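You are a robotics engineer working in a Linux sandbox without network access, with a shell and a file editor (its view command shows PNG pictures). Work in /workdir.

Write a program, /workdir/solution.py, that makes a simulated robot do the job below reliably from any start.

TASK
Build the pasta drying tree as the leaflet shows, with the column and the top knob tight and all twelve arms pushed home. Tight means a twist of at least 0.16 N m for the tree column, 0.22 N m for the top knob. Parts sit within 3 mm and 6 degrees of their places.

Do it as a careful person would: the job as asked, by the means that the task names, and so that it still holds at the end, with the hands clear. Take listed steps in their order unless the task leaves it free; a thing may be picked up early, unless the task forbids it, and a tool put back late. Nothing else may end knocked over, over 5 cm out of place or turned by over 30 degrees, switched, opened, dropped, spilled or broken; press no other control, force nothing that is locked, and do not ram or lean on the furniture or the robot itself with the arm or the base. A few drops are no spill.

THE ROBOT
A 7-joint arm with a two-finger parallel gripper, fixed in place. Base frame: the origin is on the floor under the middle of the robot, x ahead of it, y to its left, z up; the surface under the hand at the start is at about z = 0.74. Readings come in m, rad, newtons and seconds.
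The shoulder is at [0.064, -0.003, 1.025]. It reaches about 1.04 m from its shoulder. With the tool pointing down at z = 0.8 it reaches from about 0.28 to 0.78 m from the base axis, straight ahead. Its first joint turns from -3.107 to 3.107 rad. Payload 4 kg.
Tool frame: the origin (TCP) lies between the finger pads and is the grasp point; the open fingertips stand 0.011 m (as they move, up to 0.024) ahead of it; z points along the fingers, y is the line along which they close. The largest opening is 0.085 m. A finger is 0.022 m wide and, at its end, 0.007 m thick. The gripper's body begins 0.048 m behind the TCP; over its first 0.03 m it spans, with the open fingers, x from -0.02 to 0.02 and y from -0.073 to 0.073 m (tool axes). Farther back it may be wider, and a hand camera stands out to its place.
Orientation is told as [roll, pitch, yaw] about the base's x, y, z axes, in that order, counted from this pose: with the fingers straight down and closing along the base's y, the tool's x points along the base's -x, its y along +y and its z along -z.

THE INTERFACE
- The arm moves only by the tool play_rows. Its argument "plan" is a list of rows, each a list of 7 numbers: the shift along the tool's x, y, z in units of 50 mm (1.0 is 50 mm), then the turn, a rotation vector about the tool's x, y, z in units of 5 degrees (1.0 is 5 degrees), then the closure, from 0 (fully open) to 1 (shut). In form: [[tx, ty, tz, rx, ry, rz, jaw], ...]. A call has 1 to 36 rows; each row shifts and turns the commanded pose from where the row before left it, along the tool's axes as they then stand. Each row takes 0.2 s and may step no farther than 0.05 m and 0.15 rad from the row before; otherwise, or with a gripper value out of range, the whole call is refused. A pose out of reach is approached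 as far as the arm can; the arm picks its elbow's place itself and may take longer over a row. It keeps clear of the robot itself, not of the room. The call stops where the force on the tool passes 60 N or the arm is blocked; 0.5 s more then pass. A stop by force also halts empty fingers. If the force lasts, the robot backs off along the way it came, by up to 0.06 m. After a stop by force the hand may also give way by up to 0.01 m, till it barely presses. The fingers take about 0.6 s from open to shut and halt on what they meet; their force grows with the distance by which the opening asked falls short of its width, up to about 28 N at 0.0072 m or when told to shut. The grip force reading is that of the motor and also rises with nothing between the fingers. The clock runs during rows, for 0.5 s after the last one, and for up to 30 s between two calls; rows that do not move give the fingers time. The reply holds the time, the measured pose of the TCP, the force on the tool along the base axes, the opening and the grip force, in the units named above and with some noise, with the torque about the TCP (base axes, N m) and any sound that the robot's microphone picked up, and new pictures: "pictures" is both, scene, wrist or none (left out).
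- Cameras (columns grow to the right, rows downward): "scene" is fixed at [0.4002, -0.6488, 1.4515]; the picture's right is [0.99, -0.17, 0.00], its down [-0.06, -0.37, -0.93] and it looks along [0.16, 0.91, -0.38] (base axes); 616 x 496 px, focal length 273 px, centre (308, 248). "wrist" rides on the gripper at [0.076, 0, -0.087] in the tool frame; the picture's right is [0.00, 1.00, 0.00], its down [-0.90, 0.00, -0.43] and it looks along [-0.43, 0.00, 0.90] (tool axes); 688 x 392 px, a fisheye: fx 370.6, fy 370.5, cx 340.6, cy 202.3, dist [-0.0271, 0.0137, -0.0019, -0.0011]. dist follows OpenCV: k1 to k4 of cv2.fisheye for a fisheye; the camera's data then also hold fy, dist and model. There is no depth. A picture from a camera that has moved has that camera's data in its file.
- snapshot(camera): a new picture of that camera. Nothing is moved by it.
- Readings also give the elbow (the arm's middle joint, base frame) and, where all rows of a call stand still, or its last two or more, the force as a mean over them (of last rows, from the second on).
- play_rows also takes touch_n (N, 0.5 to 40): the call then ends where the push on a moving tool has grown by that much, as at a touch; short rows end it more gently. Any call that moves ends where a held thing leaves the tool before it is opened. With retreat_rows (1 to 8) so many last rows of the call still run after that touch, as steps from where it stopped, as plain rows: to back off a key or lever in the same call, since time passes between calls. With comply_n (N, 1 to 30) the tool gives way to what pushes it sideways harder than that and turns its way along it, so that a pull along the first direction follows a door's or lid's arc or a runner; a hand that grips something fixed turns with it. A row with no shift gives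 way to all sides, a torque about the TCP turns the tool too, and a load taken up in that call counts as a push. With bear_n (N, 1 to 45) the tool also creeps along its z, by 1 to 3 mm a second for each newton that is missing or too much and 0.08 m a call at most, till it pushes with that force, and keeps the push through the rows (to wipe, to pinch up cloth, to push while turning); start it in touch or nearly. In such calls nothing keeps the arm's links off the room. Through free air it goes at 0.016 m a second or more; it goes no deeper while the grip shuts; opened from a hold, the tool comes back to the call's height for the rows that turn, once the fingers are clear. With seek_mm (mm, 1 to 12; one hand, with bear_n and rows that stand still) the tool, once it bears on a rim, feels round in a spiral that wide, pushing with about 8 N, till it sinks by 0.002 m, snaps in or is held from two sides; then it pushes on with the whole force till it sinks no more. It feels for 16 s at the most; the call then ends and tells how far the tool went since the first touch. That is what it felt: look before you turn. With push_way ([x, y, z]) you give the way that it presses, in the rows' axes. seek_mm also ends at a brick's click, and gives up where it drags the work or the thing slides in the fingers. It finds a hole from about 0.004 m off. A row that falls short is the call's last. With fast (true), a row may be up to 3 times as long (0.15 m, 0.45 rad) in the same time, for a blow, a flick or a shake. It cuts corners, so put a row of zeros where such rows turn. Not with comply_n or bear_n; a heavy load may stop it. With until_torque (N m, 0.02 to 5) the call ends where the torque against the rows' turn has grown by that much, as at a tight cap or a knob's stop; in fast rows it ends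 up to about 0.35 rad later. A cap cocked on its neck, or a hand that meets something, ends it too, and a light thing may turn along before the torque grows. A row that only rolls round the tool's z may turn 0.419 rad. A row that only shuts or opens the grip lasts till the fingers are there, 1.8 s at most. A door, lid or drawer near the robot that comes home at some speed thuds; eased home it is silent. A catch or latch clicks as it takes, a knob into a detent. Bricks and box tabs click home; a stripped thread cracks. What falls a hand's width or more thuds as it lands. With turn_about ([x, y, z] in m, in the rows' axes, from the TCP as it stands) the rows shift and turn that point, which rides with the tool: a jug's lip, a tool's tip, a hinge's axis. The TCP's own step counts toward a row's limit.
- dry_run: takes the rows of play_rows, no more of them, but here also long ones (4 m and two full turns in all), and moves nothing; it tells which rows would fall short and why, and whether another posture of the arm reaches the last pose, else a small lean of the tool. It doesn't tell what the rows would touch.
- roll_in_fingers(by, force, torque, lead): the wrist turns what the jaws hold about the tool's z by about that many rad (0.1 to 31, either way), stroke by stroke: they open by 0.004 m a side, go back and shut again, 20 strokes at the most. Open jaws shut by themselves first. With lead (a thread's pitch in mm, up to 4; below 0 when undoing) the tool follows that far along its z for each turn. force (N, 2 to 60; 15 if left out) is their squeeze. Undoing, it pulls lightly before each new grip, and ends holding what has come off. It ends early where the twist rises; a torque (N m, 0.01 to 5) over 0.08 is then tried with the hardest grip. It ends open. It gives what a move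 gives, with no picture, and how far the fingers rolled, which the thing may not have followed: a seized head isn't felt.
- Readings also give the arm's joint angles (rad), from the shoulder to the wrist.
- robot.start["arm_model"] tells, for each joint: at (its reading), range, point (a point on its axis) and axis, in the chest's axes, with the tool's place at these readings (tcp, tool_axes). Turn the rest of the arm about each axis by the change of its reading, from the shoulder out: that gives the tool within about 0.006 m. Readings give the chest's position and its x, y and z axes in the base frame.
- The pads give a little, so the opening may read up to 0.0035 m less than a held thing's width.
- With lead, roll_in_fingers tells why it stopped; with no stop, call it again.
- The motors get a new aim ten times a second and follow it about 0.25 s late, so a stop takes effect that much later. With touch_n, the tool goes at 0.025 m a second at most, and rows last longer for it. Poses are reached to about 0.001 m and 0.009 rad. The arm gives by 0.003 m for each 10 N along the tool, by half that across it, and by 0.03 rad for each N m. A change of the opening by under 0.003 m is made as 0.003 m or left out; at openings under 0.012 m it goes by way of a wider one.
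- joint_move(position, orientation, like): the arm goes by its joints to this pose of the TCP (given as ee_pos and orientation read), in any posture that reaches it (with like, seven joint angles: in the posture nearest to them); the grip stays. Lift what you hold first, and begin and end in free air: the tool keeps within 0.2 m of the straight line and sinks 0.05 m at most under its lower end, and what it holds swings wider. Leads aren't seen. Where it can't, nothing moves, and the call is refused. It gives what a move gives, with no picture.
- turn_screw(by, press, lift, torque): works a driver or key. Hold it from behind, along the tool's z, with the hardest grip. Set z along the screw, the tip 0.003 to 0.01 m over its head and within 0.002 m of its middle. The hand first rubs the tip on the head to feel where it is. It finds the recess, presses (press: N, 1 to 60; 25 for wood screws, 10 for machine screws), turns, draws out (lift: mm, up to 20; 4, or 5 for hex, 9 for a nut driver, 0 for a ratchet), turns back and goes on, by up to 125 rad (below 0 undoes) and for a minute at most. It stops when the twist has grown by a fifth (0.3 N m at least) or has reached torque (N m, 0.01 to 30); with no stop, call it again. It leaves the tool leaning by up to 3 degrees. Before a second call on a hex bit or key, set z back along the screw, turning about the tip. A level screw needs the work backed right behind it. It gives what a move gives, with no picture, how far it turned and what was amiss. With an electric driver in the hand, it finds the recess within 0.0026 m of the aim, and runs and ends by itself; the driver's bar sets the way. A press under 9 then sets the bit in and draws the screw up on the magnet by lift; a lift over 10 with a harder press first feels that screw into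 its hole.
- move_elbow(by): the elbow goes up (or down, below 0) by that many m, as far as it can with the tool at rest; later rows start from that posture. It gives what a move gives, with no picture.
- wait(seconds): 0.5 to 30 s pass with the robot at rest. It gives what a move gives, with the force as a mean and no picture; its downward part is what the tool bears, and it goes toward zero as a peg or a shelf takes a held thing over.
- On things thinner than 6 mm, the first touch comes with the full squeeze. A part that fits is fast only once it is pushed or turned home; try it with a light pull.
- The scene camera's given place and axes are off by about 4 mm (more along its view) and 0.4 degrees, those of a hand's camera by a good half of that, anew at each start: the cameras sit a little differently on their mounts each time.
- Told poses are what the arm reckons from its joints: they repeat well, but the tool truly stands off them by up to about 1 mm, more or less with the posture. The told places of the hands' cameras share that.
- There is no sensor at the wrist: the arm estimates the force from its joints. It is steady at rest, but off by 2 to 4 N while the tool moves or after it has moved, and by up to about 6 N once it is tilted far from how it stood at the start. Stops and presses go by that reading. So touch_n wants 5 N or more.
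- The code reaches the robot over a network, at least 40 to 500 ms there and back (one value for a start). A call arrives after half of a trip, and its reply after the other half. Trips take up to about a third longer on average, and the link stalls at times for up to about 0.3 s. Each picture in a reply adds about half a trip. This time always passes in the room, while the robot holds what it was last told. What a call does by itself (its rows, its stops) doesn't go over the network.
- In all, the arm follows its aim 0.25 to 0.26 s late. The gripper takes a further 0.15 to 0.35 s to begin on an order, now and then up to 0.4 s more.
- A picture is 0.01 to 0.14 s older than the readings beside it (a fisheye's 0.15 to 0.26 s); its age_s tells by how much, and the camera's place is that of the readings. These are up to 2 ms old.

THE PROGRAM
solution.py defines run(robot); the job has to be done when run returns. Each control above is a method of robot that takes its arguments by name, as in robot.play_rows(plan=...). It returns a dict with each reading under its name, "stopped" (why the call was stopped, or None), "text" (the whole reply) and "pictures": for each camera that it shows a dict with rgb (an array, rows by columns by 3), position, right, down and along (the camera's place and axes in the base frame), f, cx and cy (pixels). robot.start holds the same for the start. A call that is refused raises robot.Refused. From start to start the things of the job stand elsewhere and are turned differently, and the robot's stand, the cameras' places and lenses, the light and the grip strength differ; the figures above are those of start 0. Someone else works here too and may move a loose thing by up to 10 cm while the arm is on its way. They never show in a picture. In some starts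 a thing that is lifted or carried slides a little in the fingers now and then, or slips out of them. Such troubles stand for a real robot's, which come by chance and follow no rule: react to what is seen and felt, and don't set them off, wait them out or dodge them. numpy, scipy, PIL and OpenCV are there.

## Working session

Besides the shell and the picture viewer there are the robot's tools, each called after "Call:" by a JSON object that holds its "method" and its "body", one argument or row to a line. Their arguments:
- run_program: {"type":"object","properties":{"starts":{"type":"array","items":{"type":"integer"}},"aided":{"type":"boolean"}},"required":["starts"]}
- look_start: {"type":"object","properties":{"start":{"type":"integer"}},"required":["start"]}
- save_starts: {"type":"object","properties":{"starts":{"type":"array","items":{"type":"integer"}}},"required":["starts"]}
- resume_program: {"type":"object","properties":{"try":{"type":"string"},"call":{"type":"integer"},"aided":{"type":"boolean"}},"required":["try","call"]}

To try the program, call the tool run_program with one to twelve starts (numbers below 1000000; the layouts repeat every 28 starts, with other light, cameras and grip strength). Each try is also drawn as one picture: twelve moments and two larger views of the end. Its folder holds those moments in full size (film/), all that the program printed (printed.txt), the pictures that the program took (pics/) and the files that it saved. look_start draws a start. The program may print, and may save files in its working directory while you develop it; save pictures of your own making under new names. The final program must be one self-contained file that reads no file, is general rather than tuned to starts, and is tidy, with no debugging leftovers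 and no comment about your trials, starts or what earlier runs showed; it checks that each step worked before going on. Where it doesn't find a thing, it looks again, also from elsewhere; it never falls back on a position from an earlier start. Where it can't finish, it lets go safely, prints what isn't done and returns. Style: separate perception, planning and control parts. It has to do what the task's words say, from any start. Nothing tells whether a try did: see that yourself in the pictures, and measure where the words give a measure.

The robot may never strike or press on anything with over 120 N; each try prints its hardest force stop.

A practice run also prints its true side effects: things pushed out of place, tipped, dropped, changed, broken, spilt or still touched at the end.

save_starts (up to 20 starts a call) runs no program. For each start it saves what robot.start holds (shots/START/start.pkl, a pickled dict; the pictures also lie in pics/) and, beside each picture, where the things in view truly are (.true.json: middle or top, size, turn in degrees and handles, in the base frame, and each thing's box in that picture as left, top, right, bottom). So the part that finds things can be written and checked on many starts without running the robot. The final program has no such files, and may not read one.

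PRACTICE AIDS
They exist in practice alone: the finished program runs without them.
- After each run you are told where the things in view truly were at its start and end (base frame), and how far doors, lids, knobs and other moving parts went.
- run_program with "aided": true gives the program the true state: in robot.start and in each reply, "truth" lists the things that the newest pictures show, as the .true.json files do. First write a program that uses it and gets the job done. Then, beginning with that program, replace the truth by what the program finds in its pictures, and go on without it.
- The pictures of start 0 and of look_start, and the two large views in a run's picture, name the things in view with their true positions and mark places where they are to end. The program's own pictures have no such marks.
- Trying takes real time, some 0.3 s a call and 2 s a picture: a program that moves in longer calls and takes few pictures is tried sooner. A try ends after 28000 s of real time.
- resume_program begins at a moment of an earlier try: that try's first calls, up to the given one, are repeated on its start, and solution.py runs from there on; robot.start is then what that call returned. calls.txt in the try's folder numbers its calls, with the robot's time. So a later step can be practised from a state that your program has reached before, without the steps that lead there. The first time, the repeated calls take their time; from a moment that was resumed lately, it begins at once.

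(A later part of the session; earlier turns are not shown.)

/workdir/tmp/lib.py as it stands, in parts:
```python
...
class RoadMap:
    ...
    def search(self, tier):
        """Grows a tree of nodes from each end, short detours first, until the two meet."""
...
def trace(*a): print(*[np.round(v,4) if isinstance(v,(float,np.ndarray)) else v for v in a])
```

Call:
{"method": "run_program", "body": {
  "starts": [26,28]
}}

```text
start 26: the program ran to its end; ended at 2091 s after 821 calls; force stops 0; side effects: none; picture: runs/059_start26/film.png
truly, at the start (base frame, m): marble base middle [0.414, 0.371, 0.759], turned -45.0 degrees; arm hub middle [-0.048, 0.627, 0.754], turned 151.0 degrees; tree spacer middle [0.377, 0.189, 0.75], turned -112.0 degrees; drying arm middle [0.108, 0.769, 0.746], turned 19.0 degrees; drying arm middle [0.414, 0.665, 0.746], turned -130.0 degrees; drying arm middle [0.228, 0.475, 0.746], turned -9.0 degrees; drying arm middle [0.175, 0.648, 0.752], turned -57.0 degrees; arm hub middle [0.066, 0.543, 0.754], turned 94.0 degrees; tree spacer middle [0.59, 0.034, 0.75], turned 6.0 degrees; drying arm middle [0.284, 0.303, 0.746], turned 153.0 degrees; drying arm middle [0.451, 0.542, 0.746], turned 109.0 degrees; drying arm middle [0.596, 0.3, 0.749], turned 81.0 degrees; drying arm middle [0.649, 0.224, 0.762], turned 53.0 degrees; arm hub middle [0.152, 0.409, 0.754], turned -134.0 degrees; tree spacer middle [0.512, 0.236, 0.75], turned -32.0 degrees; drying arm middle [0.701, -0.045, 0.746], turned -172.0 degrees
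truly, at the end (base frame, m): marble base middle [0.414, 0.371, 0.759], turned -46.0 degrees; arm hub middle [0.415, 0.371, 0.898], turned -142.0 degrees; drying arm middle [0.449, 0.453, 0.941], turned -113.0 degrees; drying arm middle [0.496, 0.334, 0.941], turned -25.0 degrees; drying arm middle [0.342, 0.318, 0.894], turned 36.0 degrees; drying arm middle [0.427, 0.282, 0.989], turned -82.0 degrees; arm hub middle [0.415, 0.371, 0.994], turned -173.0 degrees; tree spacer middle [0.414, 0.371, 1.018], turned 60.0 degrees; drying arm middle [0.47, 0.3, 0.893], turned 128.0 degrees; drying arm middle [0.487, 0.423, 0.893], turned 36.0 degrees; drying arm middle [0.36, 0.442, 0.893], turned 127.0 degrees; drying arm middle [0.331, 0.402, 0.942], turned 160.0 degrees; arm hub middle [0.414, 0.371, 0.946], turned 158.0 degrees; drying arm middle [0.403, 0.46, 0.989], turned -82.0 degrees; drying arm middle [0.382, 0.288, 0.941], turned -112.0 degrees; drying arm middle [0.503, 0.385, 0.989], turned -171.0 degrees
Trouble while fitting the bottom hub: the fingers closed to 0 mm and not on the hub.
Trouble while fitting the bottom hub: the hub has left the fingers.
Trouble while fitting arm 3 of the top hub: the arm is no longer where it was seen.
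Trouble while fitting arm 4 of the top hub: the arm does not go into its hole.
Trouble while fitting arm 4 of the top hub: the arm does not go into its hole.
The tree is built.

start 28: the program ran to its end; ended at 1533 s after 578 calls; force stops 0; side effects: none; picture: runs/059_start28/film.png
truly, at the start (base frame, m): marble base middle [0.437, 0.291, 0.759], turned -39.0 degrees; arm hub middle [0.112, 0.498, 0.754], turned 165.0 degrees; tree spacer middle [0.328, 0.202, 0.75], turned -157.0 degrees; drying arm middle [0.196, 0.773, 0.746], turned 34.0 degrees; drying arm middle [0.04, 0.619, 0.746], turned 134.0 degrees; drying arm middle [0.247, 0.595, 0.762], turned 52.0 degrees; drying arm middle [0.364, 0.478, 0.746], turned -126.0 degrees; arm hub middle [0.081, 0.689, 0.754], turned 69.0 degrees; tree spacer middle [0.805, -0.027, 0.75], turned 43.0 degrees; drying arm middle [0.435, 0.631, 0.746], turned 144.0 degrees; drying arm middle [0.349, 0.516, 0.762], turned 52.0 degrees; drying arm middle [0.59, 0.312, 0.746], turned -111.0 degrees; drying arm middle [0.792, 0.03, 0.746], turned 48.0 degrees; arm hub middle [0.243, 0.311, 0.754], turned -175.0 degrees; tree spacer middle [0.596, -0.042, 0.75], turned 105.0 degrees; drying arm middle [0.698, 0.174, 0.762], turned 46.0 degrees
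truly, at the end (base frame, m): marble base middle [0.437, 0.291, 0.759], turned -40.0 degrees; arm hub middle [0.436, 0.291, 0.994], turned 88.0 degrees; drying arm middle [0.358, 0.336, 0.941], turned -30.0 degrees; drying arm middle [0.48, 0.369, 0.941], turned -120.0 degrees; drying arm middle [0.514, 0.248, 0.941], turned -29.0 degrees; drying arm middle [0.526, 0.288, 0.989], turned 178.0 degrees; arm hub middle [0.436, 0.291, 0.946], turned -120.0 degrees; tree spacer middle [0.437, 0.291, 1.018], turned 72.0 degrees; drying arm middle [0.442, 0.381, 0.991], turned -94.0 degrees; drying arm middle [0.513, 0.336, 0.894], turned 31.0 degrees; drying arm middle [0.481, 0.214, 0.894], turned -60.0 degrees; drying arm middle [0.347, 0.295, 0.991], turned -3.0 degrees; arm hub middle [0.436, 0.291, 0.898], turned -61.0 degrees; drying arm middle [0.392, 0.369, 0.893], turned -60.0 degrees; drying arm middle [0.394, 0.212, 0.941], turned 62.0 degrees; drying arm middle [0.357, 0.249, 0.893], turned -152.0 degrees
Trouble while fitting arm 2 of the top hub: the arm has shifted in the fingers.
The tree is built.
```

```bash
cd /workdir; for s in 26 28; do echo == $s; grep -E "TROUBLE|!|shove|opens late" runs/059_start$s/trace.txt | cut -c1-260; done
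```

```text
== 26
[50 300s c43]    ! roll_in_fingers stopped: it turns too hard, or the strokes slip, at about 0.08 N m
[76 366s c53] TROUBLE the fingers closed to 0 mm and not on the hub
[108 459s c77]    ! play_rows stopped in row 1: the held thing left the tool
[108 459s c77] TROUBLE the hub has left the fingers
[281 1066s c116]    ! roll_in_fingers stopped: the twist at the wrist rose to the torque asked for
[310 1123s c120] shove [867.4 123.1 746. ] [893.6  72.  767.9] [-49.2  -9.    0. ] -0.52 [ 0.9  0.2  0.5  0.2 -1.  -0.   0.5  0.1 -0.9]
[317 1140s c122] shoved [11.  -3.2  0.8] [0.9 0.2 0.8]
[603 1691s c172] TROUBLE the arm is no longer where it was seen
[703 1886s c185] TROUBLE the arm does not go into its hole
[760 1976s c186] TROUBLE the arm does not go into its hole
== 28
[209 848s c68]    ! roll_in_fingers stopped: the twist at the wrist rose to the torque asked for
[452 1292s c103] TROUBLE the arm has shifted in the fingers
[512 1399s c112] shove [364.6 479.1 746. ] [310.9 402.  767.9] [52.3 73.3  0. ] 0.00 [-0.7  0.5 -0.5  0.6  0.8  0.   0.4 -0.3 -0.9]
[520 1427s c119] shoved [-0.1 -0.2 -0.2] [-1.2 -1.2  0.6]
```

View /workdir/runs/059_start26/film.png

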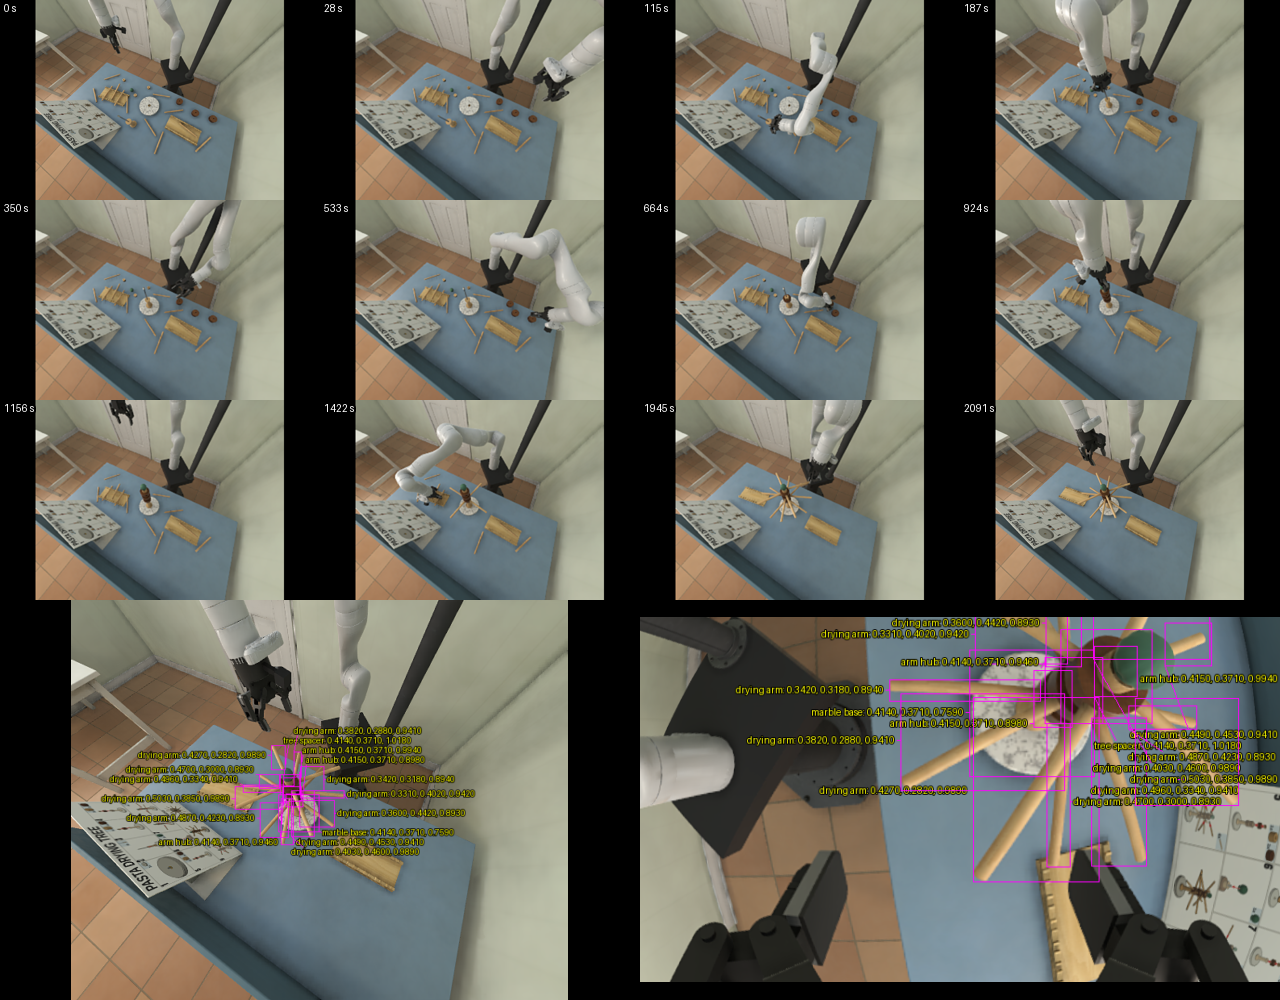

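```bash
cd /workdir; awk -F'[][ ]' '$2>=640' runs/059_start26/trace.txt | cut -c1-200
```

```text
[640 1772s c183]    press 8.50 at 8.72 F [-0.5  1.   0.1]
[641 1773s c183]    press 2.50 at 2.85 F [ 0.3 -0.6 -1.3]
[642 1775s c183]    press -2.50 at -1.54 F [ 2.9  0.5 -0.6]
[643 1776s c183]    press -6.50 at -3.92 F [5.1 0.3 0.4]
[644 1777s c183]    press -4.42 at -2.25 F [5.  0.5 0. ]
[645 1778s c183]    press -2.75 at -1.49 F [ 2.9  0.6 -0.1]
[646 1780s c183]    press -1.99 at -1.31 F [ 0.5  0.3 -0.3]
[649 1784s c183]    hanging 1.00 -0.15 3.61 0.49
[649 1784s c183] STEP fitting arm 4 of the top hub
[649 1784s c183] pick arm -0.49 lean 1.37 [21.7  0.  99.9]
[653 1796s c184] refit arm 0.98 [-1.9 -0.   0. ] [0.8411 0.121  0.746 ]
[653 1796s c184]    anew -0.43 35.00 lean 1.37 [ 21.7   0.  149.9]
[659 1807s c184]    sitting 0 [ 98.9 100. ] [ 0.1 -0.3 -1. ]
[659 1807s c184] held arm 0.44 0.99 foot [-1.  -0.3  0.1] tip 0.10 11.50
[662 1819s c185]    sitting 0 [39.2] [-4.   1.6  0.2]
[662 1819s c185] held arm 0.75 0.39 foot [1.  1.6 3.9] tip 1.14 11.50
[662 1819s c185]    sighted tree 0.84 [-0.3  1.5 -1. ]
[662 1819s c185]    hole 0.54 0.94 0.00 0.40
[664 1824s c185]    press 25.00 at 25.72 F [ 1.1  0.3 -0.2]
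[664 1824s c185] probe [0. 0. 0.]
[665 1826s c185]    press 14.00 at 16.24 F [4.8 1.1 1.6]
[666 1827s c185]    press 25.00 at 24.44 F [-1.6  0.8  1.1]
[667 1828s c185]    press 25.00 at 24.26 F [-1.1  0.8  1. ]
[667 1828s c185] probe [ 0.  -0.  -1.8]
[668 1831s c185]    press 14.00 at 16.59 F [ 6.4 -0.2  0. ]
[669 1832s c185]    press 25.00 at 25.66 F [-0.4  0.1  0.2]
[670 1833s c185]    press 25.00 at 25.66 F [-0.5 -0.1 -0.1]
[670 1833s c185] probe [0.  0.  1.8]
[671 1835s c185]    press 14.00 at 16.44 F [6.9 0.  0.7]
[672 1837s c185]    press 25.00 at 24.64 F [ 0.5  0.  -0.5]
[673 1838s c185]    press 25.00 at 24.83 F [ 2.  -0.5  1.3]
[673 1838s c185] probe [-0.2  1.8  0. ]
[674 1840s c185]    press 14.00 at 16.58 F [ 4.4  0.3 -2.4]
[675 1842s c185]    press 25.00 at 25.20 F [-2.2  0.4 -1.9]
[676 1843s c185]    press 25.00 at 25.27 F [-1.9 -0.2 -2.1]
[676 1843s c185] probe [ 0.2 -1.8  0. ]
[677 1845s c185]    press 14.00 at 16.55 F [6.5 0.7 2.3]
[678 1846s c185]    press 25.00 at 24.40 F [-0.3 -0.2  1. ]
[679 1848s c185]    press 25.00 at 24.85 F [0.2 0.4 1.4]
[679 1848s c185] probe [-0.2  1.8 -1.8]
[680 1850s c185]    press 14.00 at 16.45 F [ 6.8 -0.1  0.3]
[681 1851s c185]    press 25.00 at 24.70 F [-1.6 -0.9 -1.1]
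[682 1852s c185]    press 25.00 at 24.89 F [-0.3 -0.7 -1.5]
[682 1852s c185] probe [ 0.2 -1.8 -1.8]
[683 1855s c185]    press 14.00 at 16.42 F [7.1 1.3 1.2]
[684 1856s c185]    press 25.00 at 24.98 F [0.4 1.2 0.7]
[685 1857s c185]    press 25.00 at 25.40 F [0.  0.  0.9]
[685 1857s c185] probe [-0.2  1.8  1.8]
[686 1859s c185]    press 14.00 at 15.89 F [6.1 0.5 0.6]
[687 1861s c185]    press 25.00 at 25.07 F [-0.4  1.2 -0.2]
[688 1862s c185]    press 25.00 at 24.13 F [ 1.   1.3 -0.5]
[688 1862s c185] probe [ 0.2 -1.8  1.8]
[689 1864s c185]    press 14.00 at 17.04 F [ 5.2 -1.5  1.9]
[690 1866s c185]    press 25.00 at 25.42 F [-0.7 -1.2  0.1]
[691 1867s c185]    press 25.00 at 25.39 F [-0.8 -1.   0.7]
[691 1867s c185] probe [ 0.  -0.  -3.6]
[692 1869s c185]    press 14.00 at 16.55 F [ 6.8  0.3 -0.5]
[693 1870s c185]    press 25.00 at 24.52 F [ 0.4 -0.6 -0.9]
[694 1872s c185]    press 25.00 at 25.07 F [-0.2  1.2 -0.4]
[694 1872s c185] probe [0.  0.  3.6]
[695 1874s c185]    press 14.00 at 16.53 F [ 6.2 -0.7  0.4]
[696 1875s c185]    press 25.00 at 24.74 F [ 1.4 -1.1  0.3]
[697 1877s c185]    press 25.00 at 24.67 F [ 1.  -0.4  0.7]
[697 1877s c185] probe [-0.2  1.8 -3.6]
[698 1879s c185]    press 14.00 at 17.04 F [ 5.5 -0.2 -0.3]
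[699 1880s c185]    press 25.00 at 25.52 F [-1.  -0.2 -0.5]
[700 1881s c185]    press 25.00 at 24.82 F [ 0.   0.1 -0.7]
[700 1881s c185] probe [ 0.2 -1.8 -3.6]
[701 1883s c185]    press 14.00 at 17.15 F [5.1 0.  1.2]
[702 1885s c185]    press 25.00 at 25.35 F [ 0.2 -1.6 -0.3]
[703 1886s c185]    press 35.00 at 35.38 F [-0.8 -0.5 -0.2]
[703 1886s c185] TROUBLE the arm does not go into its hole
[704 1887s c186]    sitting 0 [] [0. 0. 0.]
[704 1887s c186] held arm 0.29 0.00 foot [0. 0. 0.] tip 0.00 11.50
[706 1892s c186]    sitting 0 [64.7] [ 2.6 -1.6 -0. ]
[706 1892s c186] held arm 0.31 0.65 foot [-0.6 -1.6 -2.6] tip -0.78 11.50
[706 1892s c186]    sighted tree 0.94 [ 0.5  0.1 -0.7]
[706 1892s c186]    hole 0.57 0.94 0.00 0.80
[708 1896s c186]    press 25.00 at 24.87 F [ 0.1  0.4 -0.6]
[708 1896s c186] probe [0. 0. 0.]
[709 1898s c186]    press 14.00 at 16.70 F [6.  0.1 1.9]
[710 1900s c186]    press 25.00 at 24.45 F [-0.6  0.5  1.1]
[711 1901s c186]    press 25.00 at 25.37 F [-0.2  0.1  0.5]
[711 1901s c186] probe [ 0.  -0.  -1.8]
[712 1903s c186]    press 14.00 at 15.73 F [ 6.4 -0.1  1.2]
[713 1905s c186]    press 25.00 at 24.00 F [-1.6 -0.5  0.8]
[714 1906s c186]    press 25.00 at 23.95 F [-1.1 -1.2  0. ]
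[714 1906s c186] probe [0.  0.  1.8]
[715 1908s c186]    press 14.00 at 17.15 F [7.1 0.8 0.5]
[716 1909s c186]    press 25.00 at 25.46 F [0.6 1.  0.6]
[717 1910s c186]    press 25.00 at 25.99 F [0.5 0.5 1.1]
[717 1910s c186] probe [-0.2  1.8  0. ]
[718 1913s c186]    press 14.00 at 16.22 F [ 5.9  1.  -0.3]
[719 1914s c186]    press 25.00 at 24.28 F [ 0.5 -0.8  0. ]
[720 1915s c186]    press 25.00 at 24.51 F [-1.3 -0.2 -1.2]
[720 1915s c186] probe [ 0.2 -1.8  0. ]
[721 1917s c186]    press 14.00 at 16.29 F [7.  1.  0.2]
[722 1919s c186]    press 25.00 at 24.60 F [ 1.3 -0.7  0.5]
[723 1920s c186]    press 25.00 at 24.98 F [2.4 0.9 0.7]
[723 1920s c186] probe [-0.2  1.8 -1.8]
[724 1922s c186]    press 14.00 at 16.57 F [ 6.  -1.9  1.6]
[725 1924s c186]    press 25.00 at 25.01 F [-1.8  0.3 -0.4]
[726 1925s c186]    press 25.00 at 25.24 F [-1.4 -0.5 -1.3]
[726 1925s c186] probe [ 0.2 -1.8 -1.8]
[727 1927s c186]    press 14.00 at 16.54 F [6.5 0.4 0.8]
[728 1928s c186]    press 25.00 at 24.79 F [ 0.5 -0.3  1.3]
[729 1930s c186]    press 25.00 at 24.60 F [0.  0.8 0.9]
[729 1930s c186] probe [-0.2  1.8  1.8]
[730 1932s c186]    press 14.00 at 13.69 F [ 0.6 -1.1 -0.2]
[731 1933s c186]    press 8.50 at 8.88 F [ 1.3 -0.5 -0.1]
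[732 1934s c186]    press 2.50 at 3.91 F [ 5.6 -0.5  0. ]
[733 1935s c186]    press 3.41 at 3.94 F [ 3.8 -0.9 -0.5]
[734 1936s c186]    press 3.44 at 3.94 F [ 3.9 -0.9 -0.4]
[735 1938s c186]    press 3.44 at 3.94 F [ 3.9 -0.9 -0.4]
[736 1939s c186]    press 3.44 at 3.94 F [ 3.9 -0.9 -0.4]
[737 1940s c186]    press 3.44 at 3.94 F [ 3.9 -0.9 -0.4]
[738 1942s c186]    press 25.00 at 25.45 F [ 0.6 -0.9  0.3]
[739 1943s c186]    press 25.00 at 24.71 F [ 1.  -1.1 -0.4]
[739 1943s c186] probe [ 0.2 -1.8  1.8]
[740 1945s c186]    press 14.00 at 14.56 F [-0.2  0.5  0.8]
[741 1946s c186]    press 8.50 at 8.85 F [ 0.3  0.5 -0.6]
[742 1948s c186]    press 2.50 at 4.12 F [3.8 1.4 0. ]
[743 1949s c186]    press 3.62 at 4.22 F [ 1.4  1.3 -0.6]
[744 1951s c186]    press 25.00 at 25.62 F [-0.7  0.2 -0.4]
[745 1952s c186]    press 25.00 at 25.66 F [-0.3  0.1  1.6]
[745 1952s c186] probe [ 0.  -0.  -3.6]
[746 1954s c186]    press 14.00 at 15.92 F [ 5.3  0.7 -0.9]
[747 1956s c186]    press 25.00 at 24.43 F [-0.2  0.4 -0.8]
[748 1957s c186]    press 25.00 at 24.60 F [ 0.3  0.2 -1.7]
[748 1957s c186] probe [0.  0.  3.6]
[749 1959s c186]    press 14.00 at 13.61 F [-0.  -0.2  0.6]
[750 1960s c186]    press 8.50 at 8.29 F [-0.  -0.1  0.7]
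[751 1962s c186]    press 2.50 at 4.04 F [3.4 1.2 1.3]
[752 1963s c186]    press 3.54 at 4.06 F [2.  1.  0.9]
[753 1965s c186]    press 25.00 at 25.34 F [-0.8 -0.1  0.8]
[754 1966s c186]    press 25.00 at 25.58 F [-0.   0.4  1.2]
[754 1966s c186] probe [-0.2  1.8 -3.6]
[755 1968s c186]    press 14.00 at 15.37 F [ 4.8  0.4 -0.4]
[756 1970s c186]    press 25.00 at 24.64 F [-0.  -0.2  0. ]
[757 1971s c186]    press 25.00 at 24.97 F [-0.4 -0.8 -0.3]
[757 1971s c186] probe [ 0.2 -1.8 -3.6]
[758 1973s c186]    press 14.00 at 16.06 F [6.2 0.4 0.1]
[759 1974s c186]    press 25.00 at 24.27 F [0.5 0.4 0.7]
[760 1976s c186]    press 35.00 at 34.38 F [-0.7  0.8  0. ]
[760 1976s c186] TROUBLE the arm does not go into its hole
[780 2013s c188]    sighted tree 0.93 [-0.8  0.6  0.2]
[780 2013s c188]    sighted tree 0.92 [-0.7  0.7 -0.1]
[780 2013s c188] tree [0.6602 0.3046 0.    ] [0.4143 0.3707 0.74  ]
[780 2013s c188]    yaw 39.35 0.01 75.91
[780 2013s c188]    yaw -37.90 0.02 29.94
[780 2013s c188]    yaw 26.97 0.04 34.14
[780 2013s c188] stock 
[786 2026s c189] pick arm 1.55 lean 1.37 [21.7  0.  84.9]
[790 2032s c190] refit arm 1.00 [-0.6814  1.0216  0.    ] [0.5096 0.0742 0.746 ]
[790 2032s c190]    anew 1.55 26.00 lean 1.37 [21.7  0.  84.9]
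[795 2040s c190]    sitting 0 [100. 100. 100.] [0.2 0.8 0.8]
[795 2040s c190] held arm 0.76 1.00 foot [ 0.7  0.8 -0.3] tip -0.10 11.50
[797 2051s c192]    sitting 0 [81.1 79.6 88.5] [ 3.1 -1.  -0.4]
[797 2051s c192] held arm 0.42 0.81 foot [-1.  -1.  -2.9] tip -1.70 11.50
[797 2051s c192]    sighted tree 0.83 [-0.4  0.9 -0.6]
[797 2051s c192]    hole 0.54 0.94 0.00 0.40
[799 2055s c192]    press 25.00 at 25.32 F [-0.5 -0.2  0.2]
[799 2055s c192] probe [0. 0. 0.]
[800 2057s c192]    press 14.00 at 17.42 F [5.8 1.4 0.6]
[801 2059s c192]    press 25.00 at 24.84 F [-1.  -0.4 -0.1]
[802 2060s c192]    press 25.00 at 24.63 F [-0.1 -0.4 -0.4]
[802 2060s c192] probe [ 0.  -0.  -1.8]
[803 2062s c192]    press 14.00 at 17.24 F [6.4 0.4 0.4]
[804 2063s c192]    press 25.00 at 25.35 F [-0.8  0.1 -1. ]
[805 2064s c192]    press 25.00 at 25.16 F [-0.8  0.4  0.1]
[805 2064s c192] probe [0.  0.  1.8]
[806 2067s c192]    press 14.00 at 13.64 F [ 1.3 -0.3 -0.2]
[807 2068s c192]    press 8.50 at 8.44 F [ 1.1 -0.2 -0.1]
[808 2069s c192]    press 2.50 at 2.56 F [ 1.1 -0.5  0.8]
[809 2071s c192]    press -2.50 at -0.90 F [3.9 0.2 0.6]
[810 2072s c192]    press -1.40 at -0.70 F [2.2 0.1 0.1]
[813 2076s c192]    hanging 0.78 0.14 3.55 -0.15
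[813 2076s c192] STEP checking that all arms are home
[821 2090s c193]    sighted tree 0.89 [-0.8  0.  -0. ]
[821 2090s c193]    sighted tree 0.66 [-0.1  0.5 -0.5]
[821 2090s c193]    sighted tree 0.68 [ 0.2  0.8 -0.7]
[821 2090s c193]    sighted tree 0.81 [ 0.2  1.  -0.9]
[821 2090s c193]    hanging 0.86 -0.19 3.96 1.44
[821 2090s c193]    hanging 0.83 -0.32 4.28 -0.83
[821 2090s c193]    hanging 0.86 -0.05 4.22 0.72
[821 2090s c193]    hanging 0.86 -0.14 3.74 -0.86
[821 2090s c193]    hanging 0.90 -0.73 3.93 -2.86
[821 2090s c193]    hanging 0.93 -0.76 4.13 -1.15
[821 2090s c193]    hanging 0.88 -0.57 3.60 1.86
[821 2090s c193]    hanging 0.91 -0.27 3.83 0.56
[821 2090s c193]    hanging 0.91 -0.50 3.82 1.13
[821 2090s c193]    hanging 0.93 -0.46 3.83 1.90
[821 2090s c193]    hanging 0.94 -0.33 4.20 0.58
[821 2090s c193]    hanging 0.92 -0.37 3.92 -0.04
```

Call:
{"method": "run_program", "body": {
  "starts": [29,30,32,34]
}}

```text
start 29: the program ran to its end; ended at 1480 s after 571 calls; force stops 0; side effects: none; picture: runs/060_start29/film.png
truly, at the start (base frame, m): marble base middle [0.571, 0.033, 0.759], turned -91.0 degrees; arm hub middle [0.43, 0.468, 0.754], turned 105.0 degrees; tree spacer middle [0.648, -0.147, 0.75], turned 178.0 degrees; drying arm middle [0.552, 0.53, 0.749], turned 92.0 degrees; drying arm middle [0.562, 0.392, 0.762], turned 13.0 degrees; drying arm middle [0.571, 0.351, 0.762], turned 13.0 degrees; drying arm middle [0.581, 0.307, 0.762], turned 13.0 degrees; arm hub middle [0.434, 0.283, 0.754], turned 154.0 degrees; tree spacer middle [0.487, -0.175, 0.75], turned -108.0 degrees; drying arm middle [0.59, 0.267, 0.762], turned 13.0 degrees; drying arm middle [0.306, 0.411, 0.746], turned 103.0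 degrees; drying arm middle [0.602, -0.268, 0.762], turned -14.0 degrees; drying arm middle [0.592, -0.31, 0.762], turned -14.0 degrees; arm hub middle [0.328, 0.194, 0.754], turned 141.0 degrees; tree spacer middle [0.283, -0.072, 0.75], turned -122.0 degrees; drying arm middle [0.582, -0.353, 0.762], turned -14.0 degrees
truly, at the end (base frame, m): marble base middle [0.571, 0.033, 0.759], turned -91.0 degrees; arm hub middle [0.571, 0.034, 0.946], turned 38.0 degrees; drying arm middle [0.501, -0.021, 0.941], turned 38.0 degrees; drying arm middle [0.519, 0.107, 0.941], turned -55.0 degrees; drying arm middle [0.659, 0.05, 0.894], turned 11.0 degrees; drying arm middle [0.559, 0.122, 0.894], turned 97.0 degrees; arm hub middle [0.571, 0.034, 0.898], turned -79.0 degrees; drying arm middle [0.593, -0.053, 0.894], turned -75.0 degrees; drying arm middle [0.627, -0.036, 0.943], turned -51.0 degrees; drying arm middle [0.484, 0.017, 0.894], turned -169.0 degrees; drying arm middle [0.641, 0.089, 0.941], turned 38.0 degrees; arm hub middle [0.57, 0.033, 0.994], turned 68.0 degrees; tree spacer middle [0.571, 0.034, 1.018], turned -136.0 degrees; drying arm middle [0.654, 0.002, 0.991], turned -20.0 degrees; drying arm middle [0.539, -0.05, 0.991], turned -111.0 degrees; drying arm middle [0.607, 0.115, 0.99], turned 65.0 degrees
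Trouble while fitting arm 2 of the top hub: the arm has shifted in the fingers.
The tree is built.

start 30: the program ran to its end; ended at 1503 s after 590 calls; force stops 0; side effects: none; picture: runs/060_start30/film.png
truly, at the start (base frame, m): marble base middle [0.357, -0.083, 0.759], turned 104.0 degrees; arm hub middle [0.277, 0.355, 0.754], turned 111.0 degrees; tree spacer middle [0.267, -0.507, 0.75], turned -53.0 degrees; drying arm middle [0.386, 0.292, 0.746], turned 87.0 degrees; drying arm middle [0.589, 0.342, 0.759], turned 180.0 degrees; drying arm middle [0.504, 0.405, 0.746], turned 169.0 degrees; drying arm middle [0.379, 0.097, 0.746], turned 175.0 degrees; arm hub middle [0.292, 0.254, 0.754], turned -19.0 degrees; tree spacer middle [0.327, -0.246, 0.75], turned -89.0 degrees; drying arm middle [0.581, -0.122, 0.746], turned 108.0 degrees; drying arm middle [0.622, 0.221, 0.746], turned 87.0 degrees; drying arm middle [0.436, -0.219, 0.746], turned 172.0 degrees; drying arm middle [0.314, -0.379, 0.746], turned -151.0 degrees; arm hub middle [0.346, 0.162, 0.754], turned -86.0 degrees; tree spacer middle [0.392, -0.296, 0.75], turned -70.0 degrees; drying arm middle [0.536, -0.368, 0.762], turned -4.0 degrees
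truly, at the end (base frame, m): marble base middle [0.357, -0.083, 0.759], turned 104.0 degrees; arm hub middle [0.357, -0.083, 0.994], turned 54.0 degrees; tree spacer middle [0.357, -0.083, 1.018], turned 5.0 degrees; drying arm middle [0.437, -0.044, 0.941], turned 26.0 degrees; drying arm middle [0.284, -0.031, 0.991], turned 145.0 degrees; drying arm middle [0.307, -0.157, 0.991], turned 56.0 degrees; drying arm middle [0.356, -0.172, 0.894], turned 90.0 degrees; arm hub middle [0.357, -0.083, 0.946], turned -64.0 degrees; tree spacer middle [0.357, -0.083, 0.922], turned -44.0 degrees; drying arm middle [0.362, 0.006, 0.893], turned -94.0 degrees; drying arm middle [0.41, -0.011, 0.991], turned 53.0 degrees; drying arm middle [0.445, -0.091, 0.893], turned 174.0 degrees; drying arm middle [0.268, -0.08, 0.893], turned -2.0 degrees; arm hub middle [0.357, -0.083, 0.898], turned -93.0 degrees; tree spacer middle [0.357, -0.083, 0.97], turned -54.0 degrees; drying arm middle [0.277, -0.123, 0.941], turned 27.0 degrees
Trouble while fitting arm 3 of the middle hub: the fingers closed to 0 mm and not on the arm.
Trouble while fitting arm 4 of the top hub: the arm has shifted in the fingers.
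The tree is built.

start 32: the program ran to its end; ended at 2065 s after 772 calls; force stops 0; side effects: none; picture: runs/060_start32/film.png
truly, at the start (base frame, m): marble base middle [0.578, 0.048, 0.759], turned 8.0 degrees; arm hub middle [0.393, 0.23, 0.754], turned -15.0 degrees; tree spacer middle [0.469, -0.51, 0.75], turned 69.0 degrees; drying arm middle [0.669, 0.547, 0.749], turned 112.0 degrees; drying arm middle [0.357, 0.408, 0.746], turned -81.0 degrees; drying arm middle [0.689, 0.391, 0.762], turned -165.0 degrees; drying arm middle [0.733, 0.334, 0.762], turned 14.0 degrees; arm hub middle [0.499, 0.436, 0.754], turned -110.0 degrees; tree spacer middle [0.573, -0.114, 0.75], turned 96.0 degrees; drying arm middle [0.487, 0.542, 0.746], turned -10.0 degrees; drying arm middle [0.726, 0.245, 0.762], turned -166.0 degrees; drying arm middle [0.692, -0.164, 0.746], turned 175.0 degrees; drying arm middle [0.359, -0.311, 0.746], turned 75.0 degrees; arm hub middle [0.383, 0.082, 0.754], turned -90.0 degrees; tree spacer middle [0.436, -0.058, 0.75], turned 16.0 degrees; drying arm middle [0.637, -0.297, 0.762], turned 20.0 degrees
truly, at the end (base frame, m): marble base middle [0.577, 0.045, 0.759], turned 6.0 degrees; arm hub middle [0.576, 0.044, 0.946], turned -70.0 degrees; tree spacer middle [0.577, 0.044, 1.018], turned 148.0 degrees; drying arm middle [0.639, 0.109, 0.989], turned -135.0 degrees; drying arm middle [0.611, -0.038, 0.941], turned 113.0 degrees; drying arm middle [0.492, 0.014, 0.941], turned -160.0 degrees; drying arm middle [0.519, -0.024, 0.989], turned -129.0 degrees; arm hub middle [0.577, 0.044, 0.994], turned -131.0 degrees; drying arm middle [0.545, 0.128, 0.941], turned -69.0 degrees; drying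 arm middle [0.489, 0.06, 0.893], turned 170.0 degrees; drying arm middle [0.666, 0.028, 0.894], turned 170.0 degrees; drying arm middle [0.591, 0.133, 0.893], turned -98.0 degrees; arm hub middle [0.577, 0.044, 0.898], turned -101.0 degrees; drying arm middle [0.565, -0.044, 0.894], turned 83.0 degrees; drying arm middle [0.661, 0.075, 0.941], turned -160.0 degrees; drying arm middle [0.643, -0.015, 0.989], turned -42.0 degrees
Trouble while fitting the middle hub: the hub is no longer where it was seen.
Trouble while fitting arm 3 of the bottom hub: the arm has shifted in the fingers.
Trouble while fitting arm 2 of the top hub: the arm has shifted in the fingers.
Trouble while fitting arm 4 of the top hub: the arm has left the fingers.
Trouble while fitting arm 4 of the top hub: the arm has shifted in the fingers.
The tree is built.

start 34: the program ran to its end; ended at 1490 s after 525 calls; force stops 0; side effects: none; picture: runs/060_start34/film.png
truly, at the start (base frame, m): marble base middle [0.455, 0.07, 0.759], turned -90.0 degrees; arm hub middle [0.399, 0.406, 0.754], turned 54.0 degrees; tree spacer middle [0.338, -0.124, 0.75], turned 9.0 degrees; drying arm middle [0.507, 0.571, 0.749], turned 109.0 degrees; drying arm middle [0.259, 0.445, 0.746], turned 106.0 degrees; drying arm middle [0.631, 0.117, 0.746], turned -150.0 degrees; drying arm middle [0.63, 0.4, 0.755], turned 14.0 degrees; arm hub middle [0.386, 0.612, 0.754], turned -162.0 degrees; tree spacer middle [0.307, -0.072, 0.75], turned 170.0 degrees; drying arm middle [0.666, 0.237, 0.746], turned -16.0 degrees; drying arm middle [0.498, 0.233, 0.75], turned 42.0 degrees; drying arm middle [0.613, -0.353, 0.756], turned 179.0 degrees; drying arm middle [0.399, -0.174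, 0.755], turned 175.0 degrees; arm hub middle [0.256, 0.211, 0.754], turned -85.0 degrees; tree spacer middle [0.316, -0.006, 0.75], turned -33.0 degrees; drying arm middle [0.647, -0.077, 0.746], turned -81.0 degrees
truly, at the end (base frame, m): marble base middle [0.455, 0.07, 0.759], turned -90.0 degrees; arm hub middle [0.456, 0.07, 0.946], turned 30.0 degrees; tree spacer middle [0.456, 0.069, 1.018], turned 27.0 degrees; drying arm middle [0.41, -0.008, 0.989], turned 59.0 degrees; drying arm middle [0.502, 0.147, 0.991], turned 60.0 degrees; drying arm middle [0.457, 0.159, 0.895], turned -91.0 degrees; drying arm middle [0.499, -0.009, 0.941], turned 119.0 degrees; arm hub middle [0.456, 0.069, 0.994], turned 149.0 degrees; tree spacer middle [0.456, 0.07, 0.97], turned 172.0 degrees; drying arm middle [0.412, 0.148, 0.943], turned -61.0 degrees; drying arm middle [0.545, 0.074, 0.893], turned 4.0 degrees; drying arm middle [0.38, 0.117, 0.989], turned 148.0 degrees; drying arm middle [0.366, 0.07, 0.894], turned 0.0 degrees; arm hub middle [0.456, 0.07, 0.898], turned 0.0 degrees; drying arm middle [0.46, -0.02, 0.895], turned -87.0 degrees; drying arm middle [0.379, 0.023, 0.941], turned 32.0 degrees
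Trouble while fitting arm 2 of the middle hub: the arm has shifted in the fingers.
The tree is built.
```

```bash
cd /workdir; ls runs/060_start32 runs/060_start32/film; for s in 29 30 32 34; do echo == $s; grep -E "TROUBLE|!|shove|opens late|tighten" runs/060_start$s/trace.txt | cut -c1-220; done; ls tmp/*.py | tr '\n' ' '
```

```text
runs/060_start32:
calls.pkl
calls.txt
film
film.png
pics
printed.txt
solution.py
states.pkl
trace.txt

runs/060_start32/film:
00_0s.png
01_62s.png
02_111s.png
03_198s.png
04_368s.png
05_518s.png
06_641s.png
07_919s.png
08_1149s.png
09_1568s.png
10_1831s.png
11_2065s.png
== 29
[62 353s c51] tighten 0.24 stopped in row 7: the torque grew by the amount asked; the commanded pose is now the measured one [-0.24, 0.22, 0.14] [2.1 1.4 2.7]
[66 360s c51] tighten 0.18 stopped in row 7: the torque grew by the amount asked; the commanded pose is now the measured one [-0.28, 0.04, -0.13] [0.5 1.9 2.8]
[234 900s c73]    ! roll_in_fingers stopped: the twist at the wrist rose to the torque asked for
[241 916s c73] tighten 0.56 stopped in row 15: the torque grew by the amount asked; the commanded pose is now the measured one [-0.17, -0.31, 0.1] [-1.7  2.1  1.9]
[245 921s c73] tighten 0.01 stopped in row 2: the torque grew by the amount asked; the commanded pose is now the measured one [-0.1, -0.09, -0.05] [0.2 1.4 0. ]
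[249 925s c73] tighten 0.02 stopped in row 2: the torque grew by the amount asked; the commanded pose is now the measured one [-0.31, 0.05, -0.08] [0.6 2.1 1.7]
[479 1316s c100] TROUBLE the arm has shifted in the fingers
== 30
[58 321s c44] tighten 0.53 stopped in row 14: the torque grew by the amount asked; the commanded pose is now the measured one [-0.07, 0.56, 0.19] [ 4.5  3.8 -2.3]
[62 328s c44] tighten 0.08 stopped in row 3: the torque grew by the amount asked; the commanded pose is now the measured one [0.06, 0.44, 0.42] [ 3.7  2.  -1.9]
[66 333s c44] tighten 0.01 stopped in row 2: the torque grew by the amount asked; the commanded pose is now the measured one [-0.1, 0.2, 0.15] [ 1.7  3.5 -1.7]
[216 814s c61]    ! roll_in_fingers stopped: the twist at the wrist rose to the torque asked for
[223 831s c61] tighten 1.05 stopped in row 28: the torque grew by the amount asked; the commanded pose is now the measured one [-0.28, 0.13, -0.11] [ 0.5  2.2 -2.6]
[227 838s c61] tighten 0.08 stopped in row 3: the torque grew by the amount asked; the commanded pose is now the measured one [-0.56, 0.01, -0.09] [1.6 3.3 0.8]
[231 852s c61] tighten 1.35 None [-0.46, 0.2, -0.11] [ 2.   2.1 -1.1]
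[235 867s c61] tighten 1.04 stopped in row 27: the torque grew by the amount asked; the commanded pose is now the measured one [-0.16, -0.03, -0.01] [1.1 1.1 0.2]
[239 874s c61] tighten 0.02 stopped in row 3: the torque grew by the amount asked; the commanded pose is now the measured one [-0.25, 0.1, -0.03] [ 0.9  1.3 -0.9]
[243 879s c61] tighten 0.06 stopped in row 3: the torque grew by the amount asked; the commanded pose is now the measured one [-0.11, 0.39, -0.14] [ 4.   0.2 -2.7]
[399 1157s c79] TROUBLE the fingers closed to 0 mm and not on the arm
[554 1439s c101] TROUBLE the arm has shifted in the fingers
== 32
[68 368s c45] tighten 0.39 stopped in row 11: the torque grew by the amount asked; the commanded pose is now the measured one [-0.12, 0.04, -0.05] [-0.2 -1.4  1.3]
[72 378s c45] tighten 0.50 stopped in row 14: the torque grew by the amount asked; the commanded pose is now the measured one [-0.12, 0.24, -0.01] [-0.5 -1.8  2.4]
[76 384s c45] tighten 0.01 stopped in row 2: the torque grew by the amount asked; the commanded pose is now the measured one [0.11, -0.05, -0.1] [ 0.3 -1.8  1.1]
[80 390s c45] tighten 0.02 stopped in row 2: the torque grew by the amount asked; the commanded pose is now the measured one [0.11, 0.1, -0.03] [ 0.4 -0.6  1.3]
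[133 520s c58] TROUBLE the hub is no longer where it was seen
[271 997s c83]    ! roll_in_fingers stopped: the twist at the wrist rose to the torque asked for
[278 1014s c83] tighten 0.65 stopped in row 17: the torque grew by the amount asked; the commanded pose is now the measured one [0.15, 0.0, -0.21] [-0.6 -1.   2.1]
[282 1022s c83] tighten 0.24 stopped in row 7: the torque grew by the amount asked; the commanded pose is now the measured one [-0.03, 0.4, 0.05] [ 2.2 -0.6  1.7]
[286 1029s c83] tighten 0.20 stopped in row 7: the torque grew by the amount asked; the commanded pose is now the measured one [0.12, 0.03, -0.09] [ 0.2 -1.1  2.2]
[296 1056s c86] shove [668.2 547.2 749.2] [698.3 458.  774. ] [-11.1  27.9   0. ] 0.00 [-0.8 -0.3 -0.5 -0.4  0.9  0.   0.4  0.2 -0.9]
[304 1076s c88] shoved [ 0.6 -0.2  0.1] [-1.3 -1.5  1.9]
[334 1155s c103] shove [665.1 566.9 746. ] [680.5 572.8 767.9] [-28.  -10.7   0. ] 0.00 [-0.8 -0.3 -0.5 -0.4  0.9  0.   0.4  0.2 -0.9]
[342 1176s c105] shoved [ 0.3 -0.  -0.7] [-0.9  0.1  1.9]
[425 1358s c129] TROUBLE the arm has shifted in the fingers
[616 1746s c147] TROUBLE the arm has shifted in the fingers
[678 1870s c153]    ! play_rows stopped in row 5: the held thing left the tool
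[678 1870s c153] TROUBLE the arm has left the fingers
[710 1944s c163] TROUBLE the arm has shifted in the fingers
== 34
[61 344s c54] tighten 0.10 stopped in row 3: the torque grew by the amount asked; the commanded pose is now the measured one [0.1, 0.19, 0.08] [ 1.4 -2.   0.8]
[65 351s c54] tighten 0.27 stopped in row 8: the torque grew by the amount asked; the commanded pose is now the measured one [0.17, 0.3, 0.09] [ 3.2 -0.3  0.7]
[203 863s c76]    ! roll_in_fingers stopped: the twist at the wrist rose to the torque asked for
[210 876s c76] tighten 0.17 stopped in row 5: the torque grew by the amount asked; the commanded pose is now the measured one [0.23, -0.03, 0.11] [-0.2 -1.4  0.5]
[214 882s c76] tighten 0.12 stopped in row 5: the torque grew by the amount asked; the commanded pose is now the measured one [0.19, 0.34, -0.04] [ 0.8 -1.1 -0.5]
[342 1131s c92] TROUBLE the arm has shifted in the fingers
tmp/data.py tmp/dbg.py tmp/e1.py tmp/e2.py tmp/e3.py tmp/e4.py tmp/ed.py tmp/explib.py tmp/geo.py tmp/lib.py tmp/lint.py tmp/mk_held.py tmp/mkresume.py tmp/mont.py tmp/mosaic.py tmp/rundbg.py tmp/strip.py tmp/t_7.py tmp/t_a.py tmp/t_arms.py tmp/t_aside.py tmp/t_b.py tmp/t_c.py tmp/t_c1.py tmp/t_c2.py tmp/t_c3.py tmp/t_cal.py tmp/t_cal2.py tmp/t_cal3.py tmp/t_col.py tmp/t_conf.py tmp/t_corner.py tmp/t_d.py tmp/t_d1.py tmp/t_e.py tmp/t_f.py tmp/t_feas.py tmp/t_feas2.py tmp/t_g.py tmp/t_h.py tmp/t_h0.py tmp/t_h1.py tmp/t_h2.py tmp/t_h3.py tmp/t_hand.py tmp/t_held.py tmp/t_held2.py tmp/t_holes.py tmp/t_holes2.py tmp/t_i.py tmp/t_ins.py tmp/t_j.py tmp/t_k1.py tmp/t_k2.py tmp/t_k3.py tmp/t_lag.py tmp/t_leaf.py tmp/t_m3.py tmp/t_m4.py tmp/t_m5.py tmp/t_mast.py tmp/t_mast2.py tmp/t_prof.py tmp/t_s2.py tmp/t_s3.py tmp/t_s4.py tmp/t_s5.py tmp/t_s6.py tmp/t_scene.py tmp/t_shove.py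 tmp/t_stuck.py tmp/t_v.py tmp/t_vis.py tmp/t_w.py 
```

View /workdir/runs/060_start32/film.png

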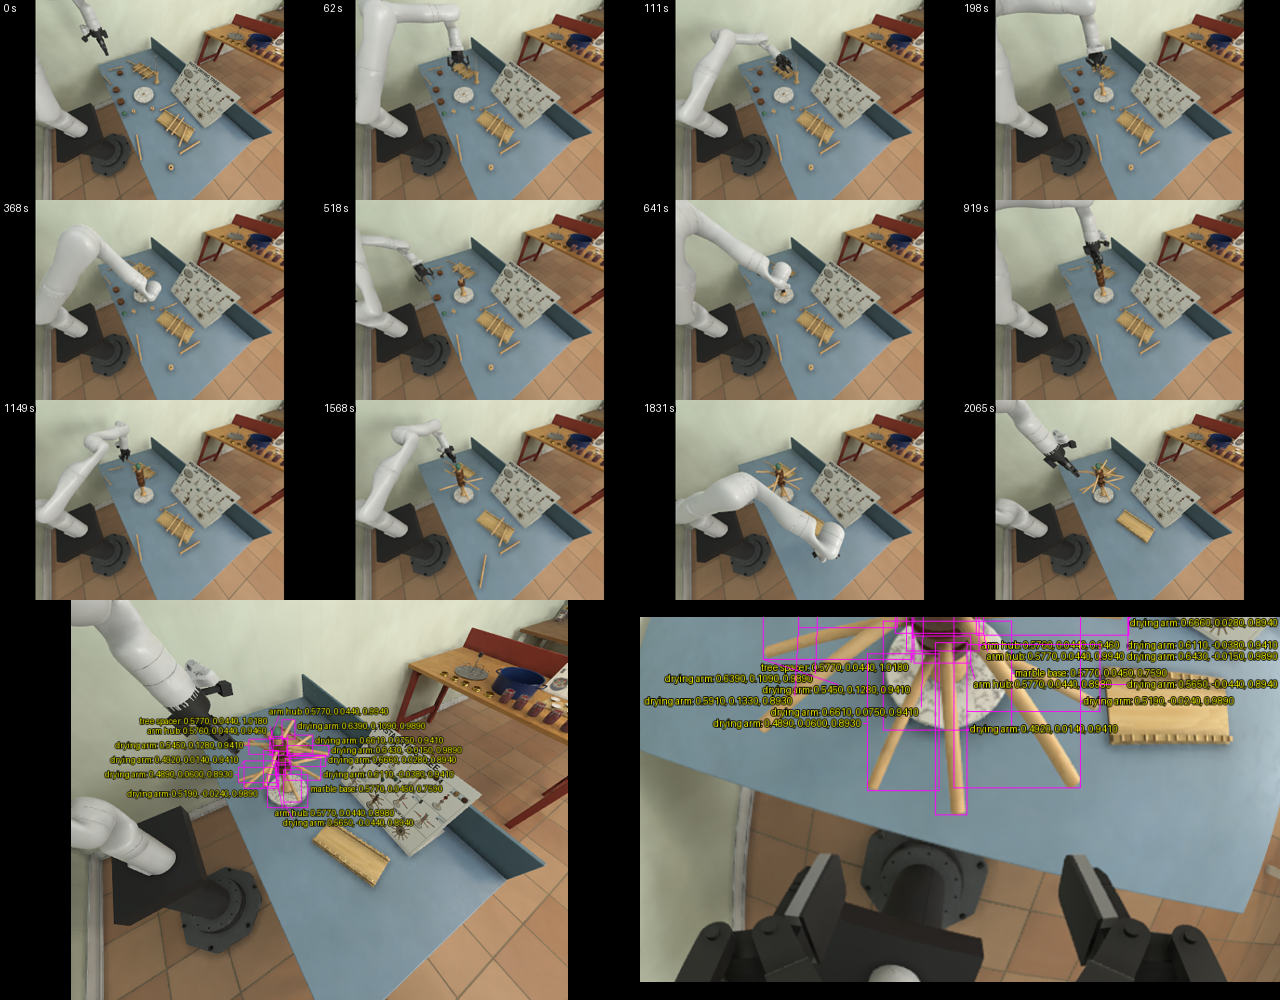

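```bash
cd /workdir; ls exp; python3 - <<'E'
import glob,re
for f in sorted(glob.glob('runs/0[3-6]*/trace.txt')):
    step=None; out={}
    for l in open(f):
        if 'STEP' in l: step=l.split('STEP')[1].strip()
        m=re.search(r'\] tighten (\S+) (\S+).*?\[(\S+), (\S+), (\S+)\]',l)
        if m: out.setdefault(step,[]).append(f"{m[1]}{'' if m[2]=='stopped' else '!'}({m[5]})")
        m=re.search(r'\] rolled (\S+) (\S+)',l)
        if m: out.setdefault(step,[]).append(f"r{float(m[1]):.0f}{m[2][0]}")
    for k,v in out.items(): print(f.split('/')[1], k[13:17] if k else k, ' '.join(v))
E
```

```text
calib.py
common.py
e1.py
e10.py
e11.py
e12.py
e13.py
e14.py
e15.py
e16.py
e17.py
e18.py
e19.py
e2.py
e20.py
e3.py
e4.py
e5.py
e6.py
e7.py
e8.py
e9.py
survey.py
trace.py
x_corner.py
x_drop.py
x_mast.py
x_mast2.py
x_mast3.pyTraceback (most recent call last):
  File "<stdin>", line 9, in <module>
ValueError: could not convert string to float: "['fingers"
```

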